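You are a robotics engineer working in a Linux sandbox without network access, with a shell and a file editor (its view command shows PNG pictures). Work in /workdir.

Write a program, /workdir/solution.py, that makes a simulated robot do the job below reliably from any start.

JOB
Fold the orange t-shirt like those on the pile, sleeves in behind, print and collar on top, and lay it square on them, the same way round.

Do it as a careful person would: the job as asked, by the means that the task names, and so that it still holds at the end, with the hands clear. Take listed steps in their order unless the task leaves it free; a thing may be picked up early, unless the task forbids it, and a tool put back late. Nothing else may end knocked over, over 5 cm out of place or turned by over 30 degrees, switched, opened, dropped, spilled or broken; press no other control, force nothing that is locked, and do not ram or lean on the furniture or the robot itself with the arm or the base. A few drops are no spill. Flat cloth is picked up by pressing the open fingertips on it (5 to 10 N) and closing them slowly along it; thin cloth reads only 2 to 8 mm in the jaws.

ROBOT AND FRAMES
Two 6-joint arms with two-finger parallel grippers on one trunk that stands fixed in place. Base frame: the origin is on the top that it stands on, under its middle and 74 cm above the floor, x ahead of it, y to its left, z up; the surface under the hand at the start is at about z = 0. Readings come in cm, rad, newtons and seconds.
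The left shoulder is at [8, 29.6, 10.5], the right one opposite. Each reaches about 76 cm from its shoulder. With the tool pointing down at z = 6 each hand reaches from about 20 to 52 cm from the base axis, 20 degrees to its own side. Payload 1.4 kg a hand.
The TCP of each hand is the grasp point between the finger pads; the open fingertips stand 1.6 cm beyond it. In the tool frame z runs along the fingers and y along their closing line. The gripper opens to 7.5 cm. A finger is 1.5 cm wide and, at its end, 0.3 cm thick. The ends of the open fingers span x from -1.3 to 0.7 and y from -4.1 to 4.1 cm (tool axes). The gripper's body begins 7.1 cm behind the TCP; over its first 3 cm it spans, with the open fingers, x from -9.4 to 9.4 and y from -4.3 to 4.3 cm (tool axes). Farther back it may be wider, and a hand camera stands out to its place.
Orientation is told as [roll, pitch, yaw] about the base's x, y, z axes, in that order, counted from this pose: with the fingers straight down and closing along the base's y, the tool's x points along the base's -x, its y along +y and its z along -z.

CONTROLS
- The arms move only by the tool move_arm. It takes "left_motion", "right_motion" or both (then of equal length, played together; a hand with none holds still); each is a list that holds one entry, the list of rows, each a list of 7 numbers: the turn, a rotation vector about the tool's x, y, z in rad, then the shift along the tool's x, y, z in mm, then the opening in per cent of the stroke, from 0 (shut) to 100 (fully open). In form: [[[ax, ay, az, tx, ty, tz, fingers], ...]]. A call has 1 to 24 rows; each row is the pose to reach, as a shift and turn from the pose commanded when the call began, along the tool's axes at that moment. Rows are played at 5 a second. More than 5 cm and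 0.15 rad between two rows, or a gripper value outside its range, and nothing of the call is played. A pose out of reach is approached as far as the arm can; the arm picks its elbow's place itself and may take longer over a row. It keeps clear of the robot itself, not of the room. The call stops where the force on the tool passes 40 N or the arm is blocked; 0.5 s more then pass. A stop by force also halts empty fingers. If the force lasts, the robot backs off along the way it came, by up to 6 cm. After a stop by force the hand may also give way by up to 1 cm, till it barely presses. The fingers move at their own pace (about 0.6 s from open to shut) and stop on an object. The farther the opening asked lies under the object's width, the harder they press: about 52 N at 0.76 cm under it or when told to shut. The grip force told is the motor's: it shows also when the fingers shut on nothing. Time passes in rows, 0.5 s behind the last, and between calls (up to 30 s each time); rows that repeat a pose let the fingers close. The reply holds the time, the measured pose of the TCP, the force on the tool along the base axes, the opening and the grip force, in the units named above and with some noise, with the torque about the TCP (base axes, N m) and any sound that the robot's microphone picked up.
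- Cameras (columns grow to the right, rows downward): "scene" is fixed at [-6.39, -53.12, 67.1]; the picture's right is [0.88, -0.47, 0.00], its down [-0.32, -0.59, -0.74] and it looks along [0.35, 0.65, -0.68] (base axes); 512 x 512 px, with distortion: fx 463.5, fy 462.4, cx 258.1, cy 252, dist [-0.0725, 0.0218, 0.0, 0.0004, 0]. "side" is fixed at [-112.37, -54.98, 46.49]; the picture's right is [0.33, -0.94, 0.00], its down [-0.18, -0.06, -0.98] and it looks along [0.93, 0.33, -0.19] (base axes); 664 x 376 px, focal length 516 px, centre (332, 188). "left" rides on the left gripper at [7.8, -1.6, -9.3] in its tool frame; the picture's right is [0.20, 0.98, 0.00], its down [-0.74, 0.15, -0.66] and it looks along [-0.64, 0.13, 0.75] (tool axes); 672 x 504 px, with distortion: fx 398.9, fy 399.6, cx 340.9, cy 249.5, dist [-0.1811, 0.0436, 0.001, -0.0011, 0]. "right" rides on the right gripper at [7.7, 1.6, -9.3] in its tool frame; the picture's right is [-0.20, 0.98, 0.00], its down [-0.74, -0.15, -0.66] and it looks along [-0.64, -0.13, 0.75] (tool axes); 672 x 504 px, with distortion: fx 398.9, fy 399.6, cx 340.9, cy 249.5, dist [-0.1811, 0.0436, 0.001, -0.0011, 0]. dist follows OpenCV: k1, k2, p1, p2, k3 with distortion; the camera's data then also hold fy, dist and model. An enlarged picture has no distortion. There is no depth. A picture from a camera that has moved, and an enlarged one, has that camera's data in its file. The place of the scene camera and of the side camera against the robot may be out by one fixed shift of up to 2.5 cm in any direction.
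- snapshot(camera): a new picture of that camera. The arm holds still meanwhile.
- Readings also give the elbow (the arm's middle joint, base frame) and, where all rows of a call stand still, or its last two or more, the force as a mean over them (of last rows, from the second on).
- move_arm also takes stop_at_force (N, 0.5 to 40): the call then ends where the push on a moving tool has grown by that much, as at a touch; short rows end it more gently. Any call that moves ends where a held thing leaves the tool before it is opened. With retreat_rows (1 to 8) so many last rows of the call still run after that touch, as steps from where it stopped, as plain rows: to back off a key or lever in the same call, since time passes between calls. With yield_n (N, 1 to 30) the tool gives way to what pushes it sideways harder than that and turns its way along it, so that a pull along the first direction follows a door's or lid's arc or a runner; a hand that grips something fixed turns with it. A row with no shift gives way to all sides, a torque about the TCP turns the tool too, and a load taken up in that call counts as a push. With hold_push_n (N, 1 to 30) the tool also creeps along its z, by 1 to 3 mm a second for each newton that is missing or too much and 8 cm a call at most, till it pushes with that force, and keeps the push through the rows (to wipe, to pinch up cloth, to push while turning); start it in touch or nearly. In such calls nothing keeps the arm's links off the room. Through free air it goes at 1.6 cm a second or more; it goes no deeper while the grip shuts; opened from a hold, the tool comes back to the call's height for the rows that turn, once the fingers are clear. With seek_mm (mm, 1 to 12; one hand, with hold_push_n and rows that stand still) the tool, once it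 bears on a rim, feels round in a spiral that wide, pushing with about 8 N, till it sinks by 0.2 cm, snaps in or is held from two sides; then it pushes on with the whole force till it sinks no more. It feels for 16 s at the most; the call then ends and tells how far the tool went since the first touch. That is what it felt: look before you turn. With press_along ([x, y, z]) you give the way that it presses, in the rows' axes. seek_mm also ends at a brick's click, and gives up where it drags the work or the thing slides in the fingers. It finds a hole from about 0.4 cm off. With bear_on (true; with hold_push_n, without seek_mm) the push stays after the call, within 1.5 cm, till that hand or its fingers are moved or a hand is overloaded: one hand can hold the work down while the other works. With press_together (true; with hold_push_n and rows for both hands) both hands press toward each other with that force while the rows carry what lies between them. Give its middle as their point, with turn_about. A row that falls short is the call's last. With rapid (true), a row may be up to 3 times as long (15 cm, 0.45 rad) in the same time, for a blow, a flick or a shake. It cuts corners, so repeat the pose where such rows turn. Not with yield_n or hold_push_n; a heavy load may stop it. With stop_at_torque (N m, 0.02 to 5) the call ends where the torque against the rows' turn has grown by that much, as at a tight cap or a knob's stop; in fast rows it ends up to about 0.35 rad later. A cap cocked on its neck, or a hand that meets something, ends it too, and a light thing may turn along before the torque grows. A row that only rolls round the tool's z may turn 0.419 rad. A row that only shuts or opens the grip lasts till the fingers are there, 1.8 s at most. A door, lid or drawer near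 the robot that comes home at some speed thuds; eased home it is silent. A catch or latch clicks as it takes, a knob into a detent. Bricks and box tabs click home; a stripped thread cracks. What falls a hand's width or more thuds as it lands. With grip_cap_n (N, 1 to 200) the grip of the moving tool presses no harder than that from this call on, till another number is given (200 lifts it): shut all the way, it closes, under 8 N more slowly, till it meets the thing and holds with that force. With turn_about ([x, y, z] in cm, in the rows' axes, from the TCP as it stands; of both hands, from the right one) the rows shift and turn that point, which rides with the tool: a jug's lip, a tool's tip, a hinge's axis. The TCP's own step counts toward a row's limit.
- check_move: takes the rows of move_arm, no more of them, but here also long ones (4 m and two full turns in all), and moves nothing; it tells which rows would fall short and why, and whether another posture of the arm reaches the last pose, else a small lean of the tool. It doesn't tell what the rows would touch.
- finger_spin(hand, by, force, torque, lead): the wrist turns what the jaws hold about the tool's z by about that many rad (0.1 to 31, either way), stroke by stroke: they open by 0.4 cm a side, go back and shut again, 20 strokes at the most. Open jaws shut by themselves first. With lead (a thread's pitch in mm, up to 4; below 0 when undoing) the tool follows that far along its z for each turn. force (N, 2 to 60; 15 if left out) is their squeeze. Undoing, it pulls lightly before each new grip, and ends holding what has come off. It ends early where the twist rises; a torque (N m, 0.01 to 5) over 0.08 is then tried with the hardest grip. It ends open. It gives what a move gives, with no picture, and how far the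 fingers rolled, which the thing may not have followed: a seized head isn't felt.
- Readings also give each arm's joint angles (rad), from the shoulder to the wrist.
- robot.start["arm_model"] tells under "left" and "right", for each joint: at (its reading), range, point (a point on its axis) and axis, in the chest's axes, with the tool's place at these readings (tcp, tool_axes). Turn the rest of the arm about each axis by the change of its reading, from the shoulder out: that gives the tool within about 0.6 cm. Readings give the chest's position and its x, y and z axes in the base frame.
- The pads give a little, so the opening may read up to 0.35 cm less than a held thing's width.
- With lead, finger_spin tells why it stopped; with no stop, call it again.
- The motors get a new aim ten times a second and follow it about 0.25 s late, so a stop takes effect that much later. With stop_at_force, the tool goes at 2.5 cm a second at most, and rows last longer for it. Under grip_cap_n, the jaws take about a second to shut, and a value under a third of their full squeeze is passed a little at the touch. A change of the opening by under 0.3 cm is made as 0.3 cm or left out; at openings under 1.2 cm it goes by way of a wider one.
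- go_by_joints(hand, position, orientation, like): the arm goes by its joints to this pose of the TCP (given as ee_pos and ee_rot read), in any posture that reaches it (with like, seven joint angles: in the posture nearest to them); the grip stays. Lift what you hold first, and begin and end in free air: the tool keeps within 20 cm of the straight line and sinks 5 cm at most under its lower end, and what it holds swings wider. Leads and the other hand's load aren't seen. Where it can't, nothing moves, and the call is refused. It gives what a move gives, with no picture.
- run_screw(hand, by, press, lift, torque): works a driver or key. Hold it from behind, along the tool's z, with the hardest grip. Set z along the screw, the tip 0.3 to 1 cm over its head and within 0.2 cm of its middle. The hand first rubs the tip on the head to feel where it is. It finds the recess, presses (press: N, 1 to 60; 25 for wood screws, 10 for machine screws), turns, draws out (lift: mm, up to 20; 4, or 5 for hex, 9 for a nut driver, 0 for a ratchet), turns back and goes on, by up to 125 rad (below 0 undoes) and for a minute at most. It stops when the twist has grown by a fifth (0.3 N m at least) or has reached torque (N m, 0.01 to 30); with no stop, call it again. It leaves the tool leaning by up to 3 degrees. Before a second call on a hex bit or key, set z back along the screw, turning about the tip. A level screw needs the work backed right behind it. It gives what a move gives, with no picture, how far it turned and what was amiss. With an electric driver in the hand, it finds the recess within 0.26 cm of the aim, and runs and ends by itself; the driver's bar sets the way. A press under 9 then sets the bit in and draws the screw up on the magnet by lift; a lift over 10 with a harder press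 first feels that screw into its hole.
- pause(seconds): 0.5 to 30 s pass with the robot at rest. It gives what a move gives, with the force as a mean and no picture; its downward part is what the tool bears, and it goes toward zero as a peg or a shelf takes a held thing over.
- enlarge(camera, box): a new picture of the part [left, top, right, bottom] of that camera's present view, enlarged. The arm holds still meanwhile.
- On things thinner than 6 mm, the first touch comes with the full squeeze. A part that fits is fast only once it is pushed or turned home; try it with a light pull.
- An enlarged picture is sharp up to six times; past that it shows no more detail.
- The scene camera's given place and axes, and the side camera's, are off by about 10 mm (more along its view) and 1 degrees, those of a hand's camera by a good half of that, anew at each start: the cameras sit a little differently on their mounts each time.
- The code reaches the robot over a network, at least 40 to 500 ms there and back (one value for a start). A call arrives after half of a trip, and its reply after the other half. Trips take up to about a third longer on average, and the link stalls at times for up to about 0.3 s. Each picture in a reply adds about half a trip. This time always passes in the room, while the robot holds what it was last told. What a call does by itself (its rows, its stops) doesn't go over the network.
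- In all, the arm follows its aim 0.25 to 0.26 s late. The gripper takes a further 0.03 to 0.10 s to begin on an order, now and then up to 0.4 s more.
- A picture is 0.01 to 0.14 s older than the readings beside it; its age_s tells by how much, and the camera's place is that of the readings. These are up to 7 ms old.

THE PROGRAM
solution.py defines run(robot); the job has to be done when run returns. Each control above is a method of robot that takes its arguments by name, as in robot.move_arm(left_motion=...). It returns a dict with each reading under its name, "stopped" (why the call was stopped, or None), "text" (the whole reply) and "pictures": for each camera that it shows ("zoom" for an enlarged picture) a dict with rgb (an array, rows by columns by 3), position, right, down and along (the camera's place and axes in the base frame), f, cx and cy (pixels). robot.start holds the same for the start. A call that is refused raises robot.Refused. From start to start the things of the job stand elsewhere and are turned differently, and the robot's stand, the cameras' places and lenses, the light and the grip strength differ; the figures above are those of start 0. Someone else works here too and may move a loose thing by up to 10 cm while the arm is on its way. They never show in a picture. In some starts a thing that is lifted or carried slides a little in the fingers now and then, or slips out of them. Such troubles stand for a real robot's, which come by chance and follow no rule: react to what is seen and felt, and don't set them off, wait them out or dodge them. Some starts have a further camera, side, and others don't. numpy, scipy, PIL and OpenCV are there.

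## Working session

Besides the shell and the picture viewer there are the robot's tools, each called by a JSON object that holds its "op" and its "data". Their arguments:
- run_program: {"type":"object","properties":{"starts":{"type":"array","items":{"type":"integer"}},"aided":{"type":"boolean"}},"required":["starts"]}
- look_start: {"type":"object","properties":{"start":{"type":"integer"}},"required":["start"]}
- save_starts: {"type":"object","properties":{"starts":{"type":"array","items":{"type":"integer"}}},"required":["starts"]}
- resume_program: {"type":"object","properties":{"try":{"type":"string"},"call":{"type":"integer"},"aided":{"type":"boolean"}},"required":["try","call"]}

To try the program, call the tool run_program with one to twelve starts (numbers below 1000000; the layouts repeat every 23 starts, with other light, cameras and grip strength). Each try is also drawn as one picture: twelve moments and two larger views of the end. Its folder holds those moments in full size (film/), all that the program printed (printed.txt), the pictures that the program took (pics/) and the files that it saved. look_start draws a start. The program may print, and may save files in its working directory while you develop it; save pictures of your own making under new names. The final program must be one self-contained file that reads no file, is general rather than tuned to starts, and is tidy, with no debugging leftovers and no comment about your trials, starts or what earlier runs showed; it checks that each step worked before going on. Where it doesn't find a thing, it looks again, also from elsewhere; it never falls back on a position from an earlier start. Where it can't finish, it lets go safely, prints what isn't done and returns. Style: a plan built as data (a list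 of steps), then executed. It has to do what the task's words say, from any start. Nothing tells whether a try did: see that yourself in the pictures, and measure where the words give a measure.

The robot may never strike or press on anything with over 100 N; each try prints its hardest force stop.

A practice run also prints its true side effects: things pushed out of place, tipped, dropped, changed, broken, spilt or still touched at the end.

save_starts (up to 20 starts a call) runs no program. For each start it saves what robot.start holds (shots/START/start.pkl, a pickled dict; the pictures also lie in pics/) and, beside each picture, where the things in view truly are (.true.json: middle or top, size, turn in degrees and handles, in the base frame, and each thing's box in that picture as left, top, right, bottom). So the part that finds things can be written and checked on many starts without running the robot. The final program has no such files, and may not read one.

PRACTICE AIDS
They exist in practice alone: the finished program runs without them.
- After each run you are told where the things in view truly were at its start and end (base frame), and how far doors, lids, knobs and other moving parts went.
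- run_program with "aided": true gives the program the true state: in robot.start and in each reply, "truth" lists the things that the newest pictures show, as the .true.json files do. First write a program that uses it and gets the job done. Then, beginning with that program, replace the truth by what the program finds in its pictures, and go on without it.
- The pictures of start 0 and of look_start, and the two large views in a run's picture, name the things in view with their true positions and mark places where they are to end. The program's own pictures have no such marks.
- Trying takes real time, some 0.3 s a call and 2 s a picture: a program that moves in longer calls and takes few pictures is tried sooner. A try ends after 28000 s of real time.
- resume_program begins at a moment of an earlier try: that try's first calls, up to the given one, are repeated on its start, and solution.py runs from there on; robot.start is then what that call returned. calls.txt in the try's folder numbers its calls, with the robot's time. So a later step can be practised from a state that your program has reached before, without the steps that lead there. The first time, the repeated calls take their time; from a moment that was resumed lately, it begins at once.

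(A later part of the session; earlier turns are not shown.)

View /workdir/v/m.png

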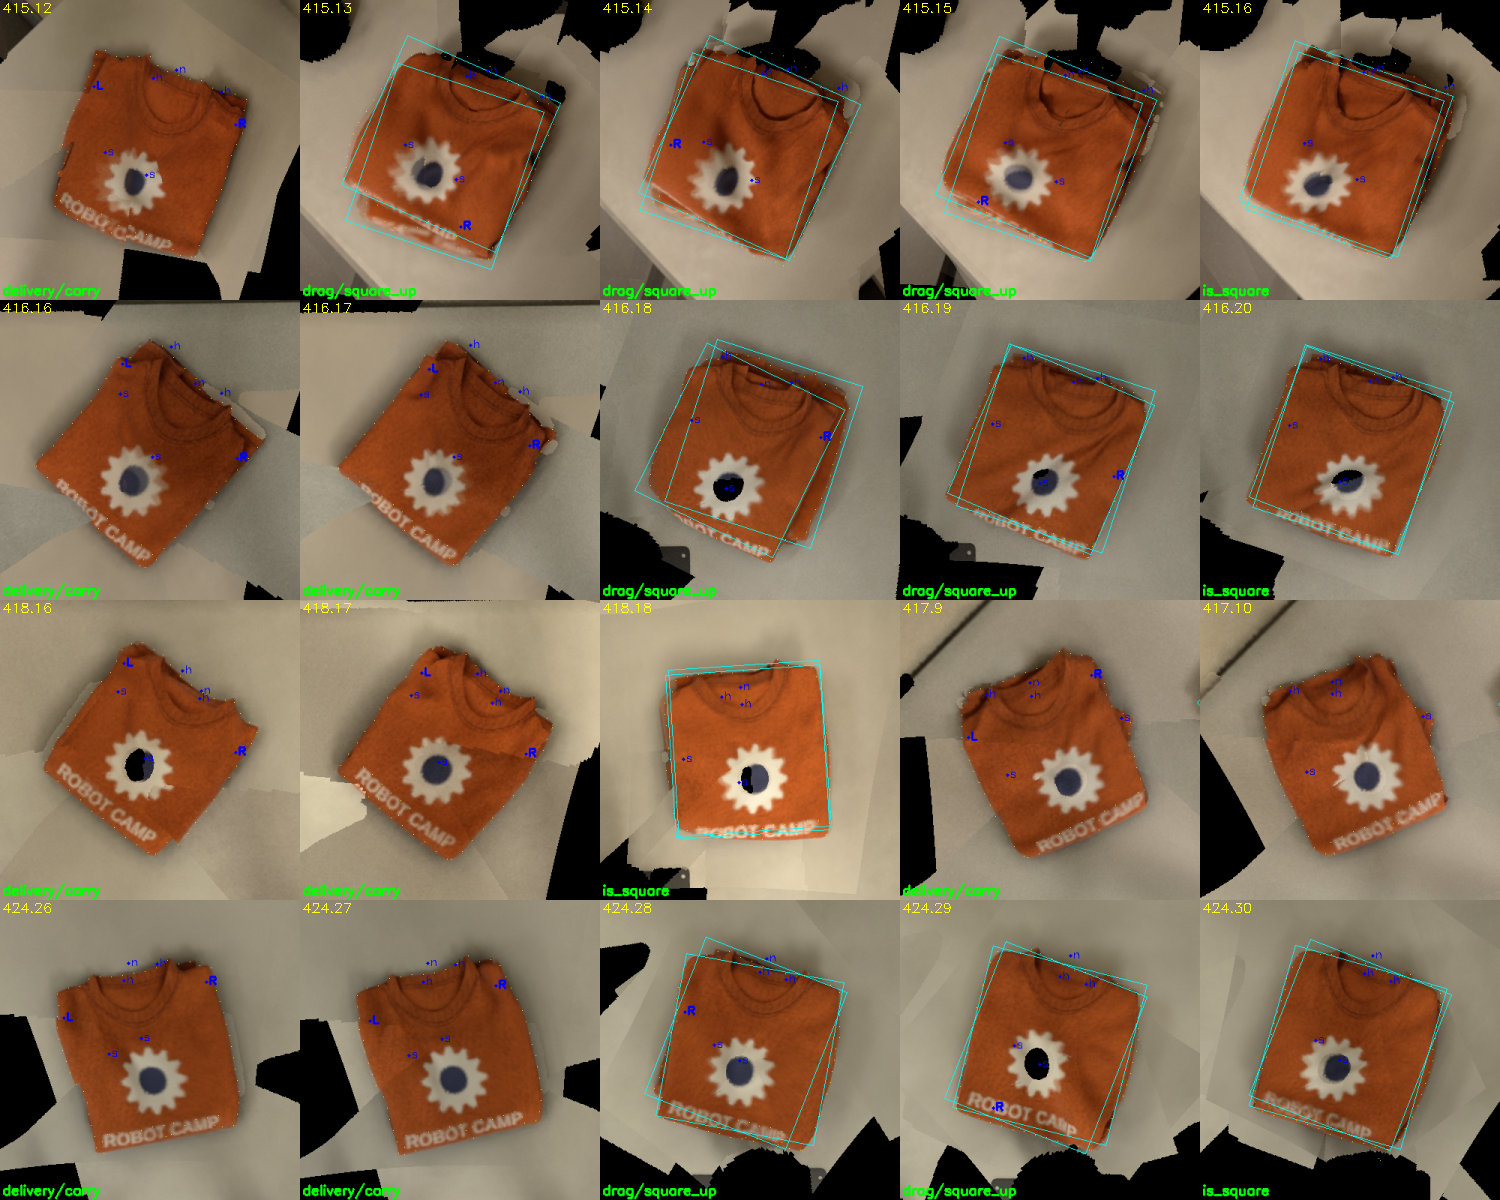

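```bash
cd /workdir && wc -l src/*.py && cat src/p2_motion.py
```

```text
    72 src/base0.py
     1 src/cfg.py
    74 src/dev.py
   160 src/dev2.py
    22 src/e1.py
    13 src/e10.py
    18 src/e11.py
    17 src/e12.py
    46 src/e13.py
    24 src/e14.py
    26 src/e15.py
    23 src/e16.py
    18 src/e17.py
    49 src/e2.py
    17 src/e20.py
    95 src/e3.py
   147 src/e4.py
   104 src/e5.py
    66 src/e6.py
    49 src/e7.py
    55 src/e8.py
    35 src/e9.py
    49 src/e_common.py
    78 src/kin0.py
    74 src/old_p3.py
   178 src/p1_body.py
   289 src/p2_motion.py
   121 src/p3_pictures.py
   135 src/p4_survey.py
   396 src/p5_eyes.py
   200 src/p6_shape.py
   258 src/p7_grip.py
   135 src/p8_moves.py
   111 src/p9_places.py
   289 src/pa_steps.py
    67 src/pb_plan.py
    57 src/x1.py
    66 src/x2.py
     3 src/x3.py
     1 src/x4.py
     3 src/x5.py
  3641 total


# ---------------------------------------------------------------- moving

class Failure(Exception):
    """A step did not work."""


class NoWay(Failure):
    """The arms cannot get somewhere, and have not moved."""


class Slip(Failure):
    """Cloth has slid out from between the fingers."""


class Room:
    """What the arms have to keep clear of: the table, the wall and the pile."""

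    def __init__(self):
        self.walls = []
        self.edges = []
        self.pile = None

    def wall_distance(self, points):
        distance = np.full(np.shape(points)[:-1], 99.0)
        for normal, offset in self.walls:
            distance = np.minimum(distance, offset - points[..., :2] @ normal)
        return distance

    def clearance(self, points):
        """How far points on the table are from the wall, the edges and what stands on it."""
        distances = [self.wall_distance(points), np.linalg.norm(points, axis=-1) - 5.5]
        distances += [offset + 2.0 - points @ normal for normal, offset in self.edges]
        distances += [np.linalg.norm(points - base, axis=-1) - 5.0 for base in ARM_BASE.values()]
        if self.pile:
            distances.append(self.pile.distance(points))
        return np.minimum.reduce(distances)

    def overlap(self, points):
        """The cost of cloth that lies on these points, for reaching near or into things."""
        excess = np.maximum(3.0 - self.clearance(points), 0) ** 2
        return 0.5 * excess.max(-1) + excess.mean(-1)

    def strain(self, hand, points, heights=0.0):
        """The cost of points that lie outside a hand's easy reach; at no height, for a pinch."""
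        out = points - ARM_BASE[hand]
        reach = np.linalg.norm(out, axis=-1)
        near, far = (np.interp(heights, [0, 1, 28, 50, 62], limits) for limits in ([18, 14, 20, 24, 26], [50, 70, 72, 66, 56]))
        share = np.clip(-out @ ARM_BASE[hand] / (reach ** 2 + 1), 0, 1)
        excesses = [near - reach, reach - far, 8 - self.wall_distance(points),
                    11 - np.linalg.norm(ARM_BASE[hand] + share[..., None] * out, axis=-1),
                    22 - np.linalg.norm(points - ARM_BASE[OTHER[hand]], axis=-1), 4 - points[..., 0] - 0.5 * np.abs(points[..., 1]),
                    6 - self.pile.distance(points) - 3 * np.array(heights)]
        excesses += [3 - offset + points @ normal - 3 * np.array(heights) for normal, offset in self.edges]
        return sum(soft_excess(excess, 1.5) ** 2 for excess in excesses) / 3

    def awkwardness(self, left, right, heights=0.0):
        """The strain on both hands, and how near the arms come to crossing, summed along two tracks."""
        apart = np.maximum(cross(unit(right - ARM_BASE["right"]), left - right),
                           cross(unit(left - ARM_BASE["left"]), left - right))
        return (self.strain("left", left, heights) + self.strain("right", right, heights)
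                + soft_excess(11 - apart, 1.5) ** 2 / 3).sum(-1)

    def leeway(self, balls, floor=-9.0):
        """By how many cm the parts of an arm could still come nearer to things."""
        hand, fingers = slice(0, len(HAND_BALLS)), 4
        heights = balls[..., 2] - RADII
        if self.pile:
            heights = heights - self.pile.top * np.clip(1.5 - self.pile.distance(balls[..., :2]) / RADII, 0, 1)
        outward = unit(balls[..., -2, :2] - balls[..., -1, :2])
        other_shoulder = balls[..., -1:, :] * [1, -1, 1] + np.outer([5.0, 13.0], UP)
        return np.concatenate([
            (self.wall_distance(balls) - RADII)[..., :-2] - 2.5,
            gaps(balls[..., :-3, :], RADII[:-3], STAND_BALLS[:, :3], STAND_BALLS[:, 3]) - STAND_MARGINS,
            gaps(balls[..., :-6, :], RADII[:-6], other_shoulder, 7.5) - 2.5,
            gaps(balls[..., hand, :], RADII[hand], balls[..., -5:, :], RADII[-5:]) - 2.0,
            heights[..., fingers:-1] - 1.5, (heights[..., hand].min(-1) - floor)[..., None],
            ((balls[..., WRIST_BALL, :2] - balls[..., -1, :2]) * outward).sum(-1, keepdims=True) - 7.0], -1)

    def crowding(self, balls, floor=-9.0, margin=0.0):
        """By how many cm an arm comes nearer to things than it should."""
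        return np.maximum(margin - self.leeway(balls, floor).min(-1), 0)


def arms_crowding(balls, others, margin=0.0):
    return np.maximum(2.0 + margin - gap(balls, RADII, others, RADII), 0)


def passable(crowding, limit):
    """Whether a way is nowhere more crowded than a limit, or than its ends are."""
    return crowding.max() <= max(limit, crowding[0] + 0.3, min(crowding[-1], limit + 0.8) + 0.3)


TRAVEL_HEIGHT, TRAVEL_SPEED = 11.0, 28.0
TRAVEL_WEIGHTS = np.array([1.5, 1.2, 1.0, 0.8, 0.8, 0.7])
TRIM_GAIN = np.array([1.0, 1.1, 0.85, 0.6, 1.1, 1.0])
DRAWN_IN = np.array([-0.7, 1.9, 1.2, 0.0])
PARKINGS = np.array([[yaw, *bends, 0.0, 0.0] for yaw in np.arange(-2.2, 2.3, 0.2)
                     for bends in ((-0.3, 1.6, 1.3), (-0.7, 1.9, 1.3), (-0.3, 1.2, 1.4))])


class Arms:
    """Plans the arms' ways in joint angles and plays them as rows."""

    def __init__(self, robot, room):
        self.robot, self.room = robot, room
        self.reading = robot.start
        self.random = np.random.default_rng(0)
        self.command, self.joints, self.lead, self.bias = {}, {}, {}, {}
        self.misread = dict.fromkeys(HANDS, np.zeros(6))
        self.opening = {hand: self.width(hand) if self.reading[hand + "_finger_force"] < 5 else 0.0
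                        for hand in HANDS}
        for hand in HANDS:
            self.take_over(hand, self.read_joints(hand))

    def width(self, hand):
        return self.reading[hand + "_width"]

    def read_pose(self, hand):
        turn = Rotation.from_euler("xyz", self.reading[hand + "_ee_rot"]).as_matrix()
        return np.array(self.reading[hand + "_ee_pos"]), turn @ TOOL_DOWN

    def read_joints(self, hand):
        return joints_for(hand, *self.read_pose(hand))[0]

    def measured_joints(self, hand):
        return self.read_joints(hand) + self.misread[hand]

    def measured(self, hand):
        return tip_of(hand, self.measured_joints(hand))

    def pose(self, hand):
        return tip_of(hand, self.joints[hand])

    def balls(self, hand):
        return balls_of(hand, self.joints[hand], self.opening[hand])

    def take_over(self, hand, joints):
        """Go on from joint angles, as they are read, that the robot holds as its command."""
        self.command[hand] = pose_of(hand, joints)
        self.joints[hand] = joints + self.misread[hand]
        self.lead[hand], self.bias[hand] = np.zeros(6), np.zeros(6)

    def play(self, ways, speed=20.0, openings=None, rest=0, rows=1, **options):
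        """Go through lists of joint angles together, at one speed (cm/s) or at one for each leg."""
        openings = openings or {}
        legs = max([len(way) for way in ways.values()] + [1])
        ways = {hand: np.array([self.joints[hand]] + list(ways.get(hand, [self.joints[hand]] * legs)))
                for hand in HANDS if hand in ways or hand in openings}
        fine = np.linspace(0, legs, 12 * legs + 1)

        def between(way, places):
            return np.stack([np.interp(places, np.arange(legs + 1), angles) for angles in way.T], -1)

        effort, speed = np.full(len(fine) - 1, 1e-6), np.repeat(np.broadcast_to(speed, legs), 12)
        for hand, way in ways.items():
            positions, axes = pose_of(hand, between(way, fine))
            effort = np.maximum.reduce([effort,
                                        np.linalg.norm(np.diff(positions, axis=0), axis=1) * 5 / speed,
                                        angle_between(axes[1:], axes[:-1]) / np.clip(speed / 110, 0.1, 0.3)])
        clock = np.concatenate([[0], np.cumsum(effort)])
        count = max(int(np.ceil(clock[-1])), rows)
        places = np.interp(np.linspace(0, clock[-1], count + 1)[1:], clock, fine)
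        places = np.concatenate([places, [legs] * rest])
        shares = np.minimum(np.arange(1, count + rest + 1) / count, 1)
        self.send({hand: between(way, places) for hand, way in ways.items()},
                  {hand: self.opening[hand] + shares * (openings.get(hand, self.opening[hand])
                                                        - self.opening[hand]) for hand in ways}, **options)

    def send(self, joint_rows, opening_rows, **options):
        """Play rows of joint angles, each aimed ahead by what the joints' friction holds back."""
        for first in range(0, len(next(iter(joint_rows.values()))), 24):
            motions, rapid = {}, False
            for hand in joint_rows:
                origin, frame = self.command[hand]
                rows = []
                for joints, opening in zip(joint_rows[hand][first:first + 24],
                                           opening_rows[hand][first:first + 24]):
                    self.lead[hand] = np.clip(self.lead[hand] + 1.5 * (joints - self.joints[hand]),
                                              -JOINT_FRICTION, JOINT_FRICTION)
                    aim = np.clip(joints + self.lead[hand] + self.bias[hand] + JOINT_DROOP - self.misread[hand],
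                                  JOINT_LOW[hand] + 0.02, JOINT_HIGH[hand] - 0.02)
                    position, axes = pose_of(hand, aim)
                    rapid |= bool(np.linalg.norm(position - self.command[hand][0]) > 4.8
                                  or angle_between(axes, self.command[hand][1]) > 0.145)
                    self.joints[hand], self.opening[hand] = joints, float(opening)
                    self.command[hand] = position, axes
                    rows.append([*Rotation.from_matrix(frame.T @ axes).as_rotvec().tolist(),
                                 *(10 * frame.T @ (position - origin)).tolist(),
                                 float(np.clip(100 * opening / STROKE, 0, 100))])
                motions[hand + "_motion"] = [rows]
            self.reading = self.robot.move_arm(**motions, **options, **({"rapid": True} if rapid else {}))
            if self.reading["stopped"] or "out of reach" in self.reading["text"]:
                reason = self.reading["stopped"] or "a pose was out of reach"
                for hand in joint_rows:
                    self.settle(hand)
                raise Slip(reason) if "left the tool" in reason else Failure(reason)

    def settle(self, hand):
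        """After a call that ended early, command the pose that the hand is in, with the elbow bent upward."""
        joints, like = self.read_joints(hand), np.array(self.reading[hand + "_joint angles"])
        self.take_over(hand, joints)
        if like[3] < 0.45:
            like[[1, 3, 4]] = joints[1:4] = joints[1:4] + (0.8 - joints[2]) * np.array([-0.5, 1.0, -0.5])
        with contextlib.suppress(self.robot.Refused):
            self.reading = self.robot.go_by_joints(hand=hand, position=pose_of(hand, joints)[0].tolist(),
                                                   orientation=list(self.reading[hand + "_ee_rot"]), like=like.tolist())
            self.take_over(hand, self.read_joints(hand) if self.reading["stopped"] else joints)

    def trim(self, hands, tolerance=0.3):
        """Take out what the soft joints have stayed short of their aim."""
        hands = [hand for hand in hands
                 if np.linalg.norm(self.measured(hand)[0] - self.pose(hand)[0]) > tolerance]
        for hand in hands:
            error = np.clip(self.joints[hand] - self.measured_joints(hand), -0.08, 0.08)
            self.bias[hand] = self.bias[hand] + TRIM_GAIN * error
            self.lead[hand] = np.where(error * np.sign(self.lead[hand]) < -0.006,
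                                       -0.4 * self.lead[hand], self.lead[hand])
        if hands:
            self.play({hand: [self.joints[hand]] for hand in hands})

    def curves(self, hand, start, goal, opening, spread):
        """Smooth ways to joint angles that keep clear of the room, as (cost, way, balls), the best first."""
        share = np.linspace(0, 1, 33)[:, None]
        guides = np.tile(start + np.array([[1 / 3], [2 / 3]]) * (goal - start), (150, 1, 1))
        guides[1::3, :, 1:5] += self.random.uniform(0.3, 1.5, (50, 1, 1)) * (DRAWN_IN - guides[1::3, :, 1:5])
        noise = self.random.normal(size=(150, 1, 6)) + 0.6 * self.random.normal(size=(150, 2, 6))
        guides += noise * np.linspace(0, spread, 150)[:, None, None]
        ways = ((1 - share) ** 3 * start + share ** 3 * goal
                + 3 * share * (1 - share) * ((1 - share) * guides[:, :1] + share * guides[:, 1:]))
        ways = np.clip(ways, np.minimum.reduce([JOINT_LOW[hand] + 0.1, start, goal]),
                       np.maximum.reduce([JOINT_HIGH[hand] - 0.1, start, goal]))
        balls = balls_of(hand, ways, np.linspace(self.opening[hand], opening, len(share)))
        tips = balls[..., :2, :].mean(-2)
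        low = np.minimum.reduce([end[2] - 2.0 + 0.7 * np.linalg.norm((tips - end)[..., :2], axis=-1)
                                 for end in tips[0, [0, -1]]])
        crowding = self.room.crowding(balls, np.minimum(TRAVEL_HEIGHT, low) - 2.0, 2.0)
        cost = np.linalg.norm(np.diff(ways, axis=1) * TRAVEL_WEIGHTS, axis=-1).sum(-1) + 0.3 * crowding.sum(-1)
        return [(cost[i], ways[i], balls[i]) for i in np.argsort(cost) if passable(crowding[i], 2.3)]

    def ways_between(self, starts, goals, openings):
        """Ways to joint angles for one or both arms at once that clear the room and each other, if there are any."""
        for spread in (0.7, 1.2, 1.8):
            choices = [self.curves(hand, starts[hand], goals[hand], openings[hand], spread)[:150 if len(goals) == 1 else 12]
                       if hand in goals else [(0.0, None, balls_of(hand, starts[hand], min(self.opening[hand], openings[hand])))]
                       for hand in HANDS]
            pairs = [(left, right, arms_crowding(left[2], right[2], 2.0)) for left, right in itertools.product(*choices)]
            pairs = [pair for pair in pairs if passable(pair[2], 2.0)]
            if pairs:
                pair = min(pairs, key=lambda pair: pair[0][0] + pair[1][0] + 0.3 * pair[2].sum())
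                return {hand: way[1][1:] for hand, way in zip(HANDS, pair) if hand in goals}
        return None

    def parking(self, hand, balls, radii):
        """A drawn-back posture that keeps away from balls that stand for the other arm's work."""
        balls, radii = balls.reshape(-1, 3), np.broadcast_to(radii, balls.shape[:-1]).ravel()
        postures = np.concatenate([PARKINGS, [self.joints[hand]]])
        turned_in = np.c_[np.full(len(postures), -0.6 * SIDE[hand]), postures[:, 1:]]
        swept = balls_of(hand, np.linspace(postures, turned_in, 9))
        crowding = self.room.crowding(swept, 10.0, 2.0).max(0)
        cost = (3.0 * crowding + 99.0 * (crowding > 2.0) + 9.0 * (SIDE[hand] * postures[:, 0] < -1.5)
                + np.linalg.norm(np.maximum(11.0 - gaps(swept[0], RADII, balls, radii)[:, :-2], 0), axis=1)
                + np.linalg.norm((postures - self.joints[hand]) * TRAVEL_WEIGHTS, axis=1))
        return postures[cost.argmin()]

    def detours(self, goals):
        """Series of stages that lead to the goals: at once, one arm after the other, or by way of parking."""
        yield [goals]
        parked = {hand: {hand: self.parking(hand, balls_of(other, np.linspace(self.joints[other], goals[other], 5)), RADII)}
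                  for hand, other in OTHER.items()}
        for count in range(3):
            for first, second in OTHER.items():
                for waiting in itertools.permutations((second, first)[:count]):
                    yield [parked[hand] for hand in waiting] + [{first: goals[first]}, {second: goals[second]}]

    def travel(self, goals, openings):
        """Move both arms to joint angles through free air."""
        openings = {**self.opening, **openings}
        for stages in self.detours(goals):
            starts, legs = dict(self.joints), []
            for stage in stages:
                legs.append(all(legs) and self.ways_between(starts, stage, openings))
                starts.update(stage)
            if all(legs):
                for leg in legs:
                    self.play(leg, TRAVEL_SPEED, {hand: openings[hand] for hand in leg})
                return
        raise NoWay("there is no clear way for the arms")
```

```bash
cd /workdir && cat src/p7_grip.py
```

```text
# ---------------------------------------------------------------- handling cloth

PINCH_FORCE, EMPTY_WIDTH, TAUT_LAG = 4.0, 0.11, 3.0


def stop(place, height, turn=0.0, lean=(0.0, 0.0), give=0.3, speed=15.0):
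    """A point on the fingertips' path.

    The tool has turned about the vertical by `turn` and its fingers lean by the level vector `lean`.
    The hands may stray by about `give` cm together, and they get there at `speed` cm/s."""
    return np.array([*place[:2], height, turn, *lean, give, speed])


def upright(axes):
    """The tool's axes with the fingers swung straight down."""
    swing = unit(np.cross(axes[:, 2], -UP) + 1e-9) * np.arccos(np.clip(-axes[2, 2], -1, 1))
    return Rotation.from_rotvec(swing).as_matrix() @ axes


class Route:
    """Joint angles that take one or both hands along paths of stops, clear of the room and each other."""

    def __init__(self, room, paths, starts, axes):
        self.room, self.hands, self.axes = room, list(paths), axes
        stops = np.stack([[stop(tip[:2], tip[2])] + list(paths[hand])
                          for hand in paths for tip in tip_of(hand, starts[hand])[:1]], 1)
        steps = np.diff(stops, axis=0)
        counts = np.maximum(np.linalg.norm(steps[..., :3], axis=-1) / 6, np.abs(steps[..., 3]) / 0.3).max(1).astype(int) + 1
        stages = np.array([start + step * (index + 1) / count
                           for start, step, count in zip(stops, steps, counts) for index in range(count)])
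        self.aims, self.speeds = stages[..., :3], np.repeat(stops[1:, 0, 7], counts)
        self.give = np.minimum(stages[:, 0, 6:7], [99.0, 99.0, 1.5])
        leans = Rotation.from_rotvec(np.cross(at_height(stages[..., 4:6], 0.0), UP).reshape(-1, 3)).as_matrix()
        self.wishes = leans.reshape(len(stages), -1, 3, 3) @ spin(2, stages[..., 3]) @ [axes[hand] for hand in paths]
        first = np.array([starts[hand] for hand in paths])
        yaws = np.unwrap(bearing(np.concatenate([stops[:1], stages])[..., :2] - [ARM_BASE[hand] for hand in paths]), axis=0)
        joints = np.tile(first, (len(stages), 1, 1))
        joints[..., 0] += yaws[1:] - yaws[0]
        joints[..., 5] = np.clip(joints[..., 5] + yaws[1:] - yaws[0] - stages[..., 3], -1.9, 1.9)
        for index, side in enumerate(SIDE[hand] for hand in paths):
            behind = (self.aims[:, index, :2] * [1, side] < 0).all(1) & (stops[0, index, 0] > 0)
            joints[behind, index] = ROUND_MAST_JOINTS * [side, 1, 1, 1, side, side]
        for _ in range(3):
            joints = self.improve(first, joints)
            position, _, leeway = self.measure(joints)
            halfway = self.measure(joints - np.diff(joints, axis=0, prepend=first[None]) / 2)[2].min(1)
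            self.possible = leeway.min() > -0.8 and halfway.min() > -1.3 and np.abs(position).max() < 3.5
            if halfway.min() > min(leeway.min() - 0.5, -1.3):
                break
            leap = joints[max(halfway.argmin() - 4, 0):halfway.argmin() + 3]
            leap[:] = np.linspace(leap[0], leap[-1], len(leap))
        self.ways = {hand: joints[:, index] for index, hand in enumerate(paths)}
        ends = np.array([pose_of(hand, way[-1])[1] for hand, way in self.ways.items()])
        twists = Rotation.from_matrix(np.swapaxes(self.wishes[-1], 1, 2) @ ends).as_rotvec()[:, 2]
        self.cost = (self.misfits(joints) ** 2).sum(-1).mean() / 10 + 0.45 * (twists ** 2).sum() / self.give[-1, 0]

    def measure(self, joints):
        """For each stage: the misses in position and in turn, both weighted, and the leeways in cm."""
        tips, balls, turn, leeway = [], [], [], []
        for index, hand in enumerate(self.hands):
            own = joints[..., index, :]
            tip, axes = tip_of(hand, own)
            tips.append(tip)
            balls.append(balls_of(hand, own, 1.0))
            turn += [3.0 * (axes - self.wishes[:, index])[..., 1], 2.0 * (axes - self.wishes[:, index])[..., 2]]
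            leeway += [self.room.leeway(balls[-1]),
                       50 * (np.minimum(own - JOINT_LOW[hand], JOINT_HIGH[hand] - own) - 0.07)]
        misses = [tip - self.aims[:, index] for index, tip in enumerate(tips)]
        position = [miss / self.give for miss in misses]
        if len(tips) == 2:
            span = np.linalg.norm(self.aims[:, 0] - self.aims[:, 1], axis=-1)
            position += [(misses[0] - misses[1]) / self.give,
                         (np.linalg.norm(tips[0] - tips[1], axis=-1) - span)[..., None] / 0.2]
            leeway += [gaps(own, RADII, other, RADII) - 2.0 for own, other in (balls, balls[::-1])]
        return [np.concatenate(part, -1) for part in (position, turn, leeway)]

    def misfits(self, joints):
        position, turn, leeway = self.measure(joints)
        return np.concatenate([position, turn, 2.0 * soft_excess(0.7 - leeway, 0.6)], -1)

    def improve(self, first, joints):
        """Damped Gauss-Newton steps on the misfits and on the joints' motion from stage to stage."""
        count, size = len(joints), first.size
        probes = 1e-4 * np.eye(size + 1, size, -1).reshape(-1, 1, *first.shape)
        weights = np.tile(4.0 * TRAVEL_WEIGHTS, len(first))
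        motion = np.kron(np.eye(count) - np.eye(count, k=-1), np.diag(weights))
        for damping in np.geomspace(10, 300, 28):
            misfits = self.misfits(joints + probes)
            slopes = np.swapaxes(misfits[1:] - misfits[0], 0, 1) / 1e-4
            moved = (np.diff(joints, axis=0, prepend=first[None]).reshape(count, size) * weights).ravel()
            matrix = linalg.block_diag(*(slopes @ np.swapaxes(slopes, 1, 2) + damping * np.eye(size)))
            step = np.linalg.solve(matrix + motion.T @ motion, (slopes @ misfits[0][..., None]).ravel() + moved @ motion)
            step = step.reshape(joints.shape)
            joints = joints - step / np.maximum(np.abs(step).max(-1, keepdims=True) * np.sqrt(damping), 1)
        return joints


class Grip:
    """A pinch at the cloth's edge that takes in `bite` cm of it, the path to take it along, and the way to leave it."""

    def __init__(self, edge, inward, path=(), away=(0.0, 0.0), bite=2.8, slack=0.3, opening=4.0, height=0.0, tilt=0.0,
                 advance=0.35, thickness=EMPTY_WIDTH):
        self.inward, self.path, self.away = unit(inward), path, np.array(away)
        self.slack, self.opening, self.height, self.tilt, self.thickness = slack, opening, height, tilt, thickness
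        self.advance = advance * opening
        self.point, self.widest = edge + (bite - opening / 2) * self.inward, None

    def postures(self, hand, room, half_turn):
        """Ways to set both fingertips down, as joint angles high, low, down and shut, with their costs."""
        turns, leans = (values.ravel() for values in np.meshgrid(np.linspace(-1, 1, 5), np.radians(np.arange(-48, 49, 4))))
        yaws = bearing(self.inward) + turns * self.slack + (half_turn - 0.5) * np.pi
        axes = (spin(2, yaws) @ spin(0, (1 - 2 * half_turn) * self.tilt) @ spin(1, leans) @ TOOL_DOWN)[:, None]
        tips = at_height(self.point + np.outer([0, 0, self.advance], self.inward), self.height + np.array([4.0, 0, 0]))
        joints, slack = joints_for(hand, tips - FINGER_BEYOND * axes[..., 2], axes)
        fingers = self.point + np.outer([-0.5, 0.5], self.opening * self.inward)
        good = (slack.min(1) > 0.07) & (self.height > 1.0 or room.clearance(fingers).min() > 1.5)
        joints = np.clip([[2.2, -1.2, 0], *np.eye(3)] @ joints[good], JOINT_LOW[hand] + 0.07, JOINT_HIGH[hand] - 0.07)
        crowding = room.crowding(balls_of(hand, joints[:, ::2], self.opening)).max(-1, initial=0)
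        path = np.array([stop(self.point, 0.0)] + self.path)
        yaws = np.unwrap(bearing(path[:, :2] - ARM_BASE[hand]))
        rolls = joints[:, 2, 5:] + yaws - yaws[0] - path[:, 3]
        cost = (2.0 * leans[good] ** 2 + 0.4 * turns[good] ** 2 + 1.5 * crowding
                + (0.05 * rolls ** 2 + 2.0 * np.maximum(np.abs(rolls) - 1.6, 0) ** 2).max(1, initial=0))
        best = [index for index in np.argsort(cost) if crowding[index] < 0.8][:50]
        return joints[best], cost[best]


def pinch_choices(room, grips):
    """For grips given by hand, the best postures for each way round of the tools, as (cost, postures by hand)."""
    for pair in itertools.product(*([grip.postures(hand, room, half) for half in (0, 1)] for hand, grip in grips.items())):
        ways, costs = zip(*pair)
        cost = costs[0]
        if len(grips) == 2:
            first, second = (balls_of(hand, way[:, ::2], grips[hand].opening) for hand, way in zip(grips, ways))
            crowding = arms_crowding(first[:, None], second[None], 4.0).max(-1, initial=0)
            cost = np.where(crowding < 4.0, costs[0][:, None] + costs[1] + 0.15 * crowding, np.inf)
        if np.isfinite(cost).any():
            picks = np.unravel_index(cost.argmin(), cost.shape)
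            yield cost.min(), {hand: way[pick] for hand, way, pick in zip(grips, ways, picks)}


class Move:
    """The best way to take one of several sets of grips, each given by hand, along their paths."""

    def __init__(self, room, options, tries=5):
        choices = sorted(((cost, postures, grips) for grips in options for cost, postures in pinch_choices(room, grips)),
                         key=lambda choice: choice[0])
        self.cost = np.inf
        for cost, postures, grips in choices[:tries]:
            if cost > (self.cost + choices[0][0]) / 2 - 0.15:
                break
            route = Route(room, {hand: grip.path for hand, grip in grips.items()},
                          {hand: way[3] + (way[1] - way[2]) / 2 for hand, way in postures.items()},
                          {hand: upright(pose_of(hand, way[3])[1]) for hand, way in postures.items()})
            if route.possible and cost + route.cost < self.cost:
                self.cost, self.grips, self.postures, self.route = cost + route.cost, grips, postures, route
        if not np.isfinite(self.cost):
            raise Failure("the arms do not reach or have no room for the move")


def possible(room, options):
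    """The move for some sets of grips, if there is one."""
    try:
        return Move(room, options)
    except Failure:
        return None


def pinch(arms, move):
    """Press the open fingertips on the cloth, close them slowly along it and lift them a little."""
    grips, ways = move.grips, move.postures

    def pressing(hand, joints, force):
        return joints + push_offset(hand, joints, -force * UP)

    arms.travel({hand: ways[hand][0] if hand in grips else
                 arms.parking(hand, balls_of(other, np.concatenate([ways[other], move.route.ways[other]])), RADII + 4.0)
                 for hand, other in OTHER.items()}, {hand: grip.opening for hand, grip in grips.items()})
    arms.play({hand: [way[1]] for hand, way in ways.items()})
    arms.trim(grips)
    arms.play({hand: [way[2], pressing(hand, way[2], PINCH_FORCE)] for hand, way in ways.items()}, 8.0)
    for rows in (7, 3, 3):
        with contextlib.suppress(Slip):
            arms.play({hand: [pressing(hand, way[3], PINCH_FORCE + 2)] for hand, way in ways.items()},
                      openings=dict.fromkeys(grips, 0.0), rows=rows)
            break
    arms.play({hand: [way[3], way[3] + (way[1] - way[2]) / 2] for hand, way in ways.items()})
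    if any(arms.width(hand) < grip.thickness for hand, grip in grips.items()):
        raise Failure("a pinch took too little cloth")


def go_along(arms, paths, axes):
    """Take hands along paths from where they are, with their turns counted from some axes."""
    route = Route(arms.room, paths, arms.joints, axes)
    arms.play(route.ways, route.speeds)


def go_taut(arms, move, widest):
    """Go to the paths' second stops, part the hands till the cloth holds them back, and go on at that span."""
    paths = np.array([grip.path for grip in move.grips.values()])
    middle, axes = paths[..., :3].mean(0), move.route.axes

    def apart(pose):
        return np.linalg.norm(pose("left")[0] - pose("right")[0])

    def go(stops, spans):
        paths[:, stops, :3] = middle[stops] + np.reshape(spans, (-1, 1)) / 2 * unit(paths[:, stops, :3] - middle[stops])
        go_along(arms, dict(zip(move.grips, paths[:, stops])), axes)

    span = min(apart(arms.pose) + 5.0, widest)
    go([0, 1], [span - 4.0, span])
    axes = {hand: spin(2, paths[0, 1, 3]) @ axes[hand] for hand in axes}
    paths[..., 3] = 0.0
    while span < widest and span - apart(arms.measured) < TAUT_LAG:
        span = min(apart(arms.measured) + TAUT_LAG + 2.0, widest)
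        go([1], span)
    go(slice(2, None), apart(arms.measured) + np.r_[np.full(paths.shape[1] - 4, 1.0), 0.3, -0.3])


def release(arms, ways):
    """Open the fingers a little and draw them out of the cloth: backward, along a level way for each hand, and then up."""
    with contextlib.suppress(Failure):
        arms.play({}, openings=dict.fromkeys(ways, 2.5))
    paths = {}
    for hand, way in ways.items():
        tip, axes = arms.pose(hand)
        out = tip + 4.0 * unit(at_height(3.0 * way, 0.0) - axes[:, 2])
        paths[hand] = [stop(place, place[2], give=give, speed=12) for place, give in ((out, 0.5), (out + 5 * UP, 2.0))]
    with contextlib.suppress(Failure):
        go_along(arms, paths, {hand: arms.pose(hand)[1] for hand in ways})


def perform(arms, move):
    """Make a move, and tell where the hands let go."""
    pinch(arms, move)
    widest = next(iter(move.grips.values())).widest
    if widest:
        go_taut(arms, move, widest)
    else:
        arms.play(move.route.ways, move.route.speeds)
    places = np.array([arms.measured(hand)[0][:2] for hand in move.grips])
    release(arms, {hand: grip.away for hand, grip in move.grips.items()})
    return places


def let_go(arms, place):
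    """Lower whatever is held up onto a free place of the table, and take the hands off it."""
    tips = {hand: arms.pose(hand)[0] for hand in HANDS if arms.opening[hand] < STROKE - 0.5}
    if any(tip[2] > 10 and EMPTY_WIDTH < arms.width(hand) < 2.0 for hand, tip in tips.items()):
        middle, paths = np.mean(list(tips.values()), 0), {}
        for hand, tip in tips.items():
            goal = at_height(place, 0.0) + 13.0 * unit(tip - middle + 1e-6 * UP)
            paths[hand] = [stop(goal, tip[2], give=4), stop(goal, 8.0, give=4)]
        go_along(arms, paths, {hand: upright(arms.pose(hand)[1]) for hand in tips})
    if tips:
        release(arms, dict.fromkeys(tips, np.zeros(2)))
```

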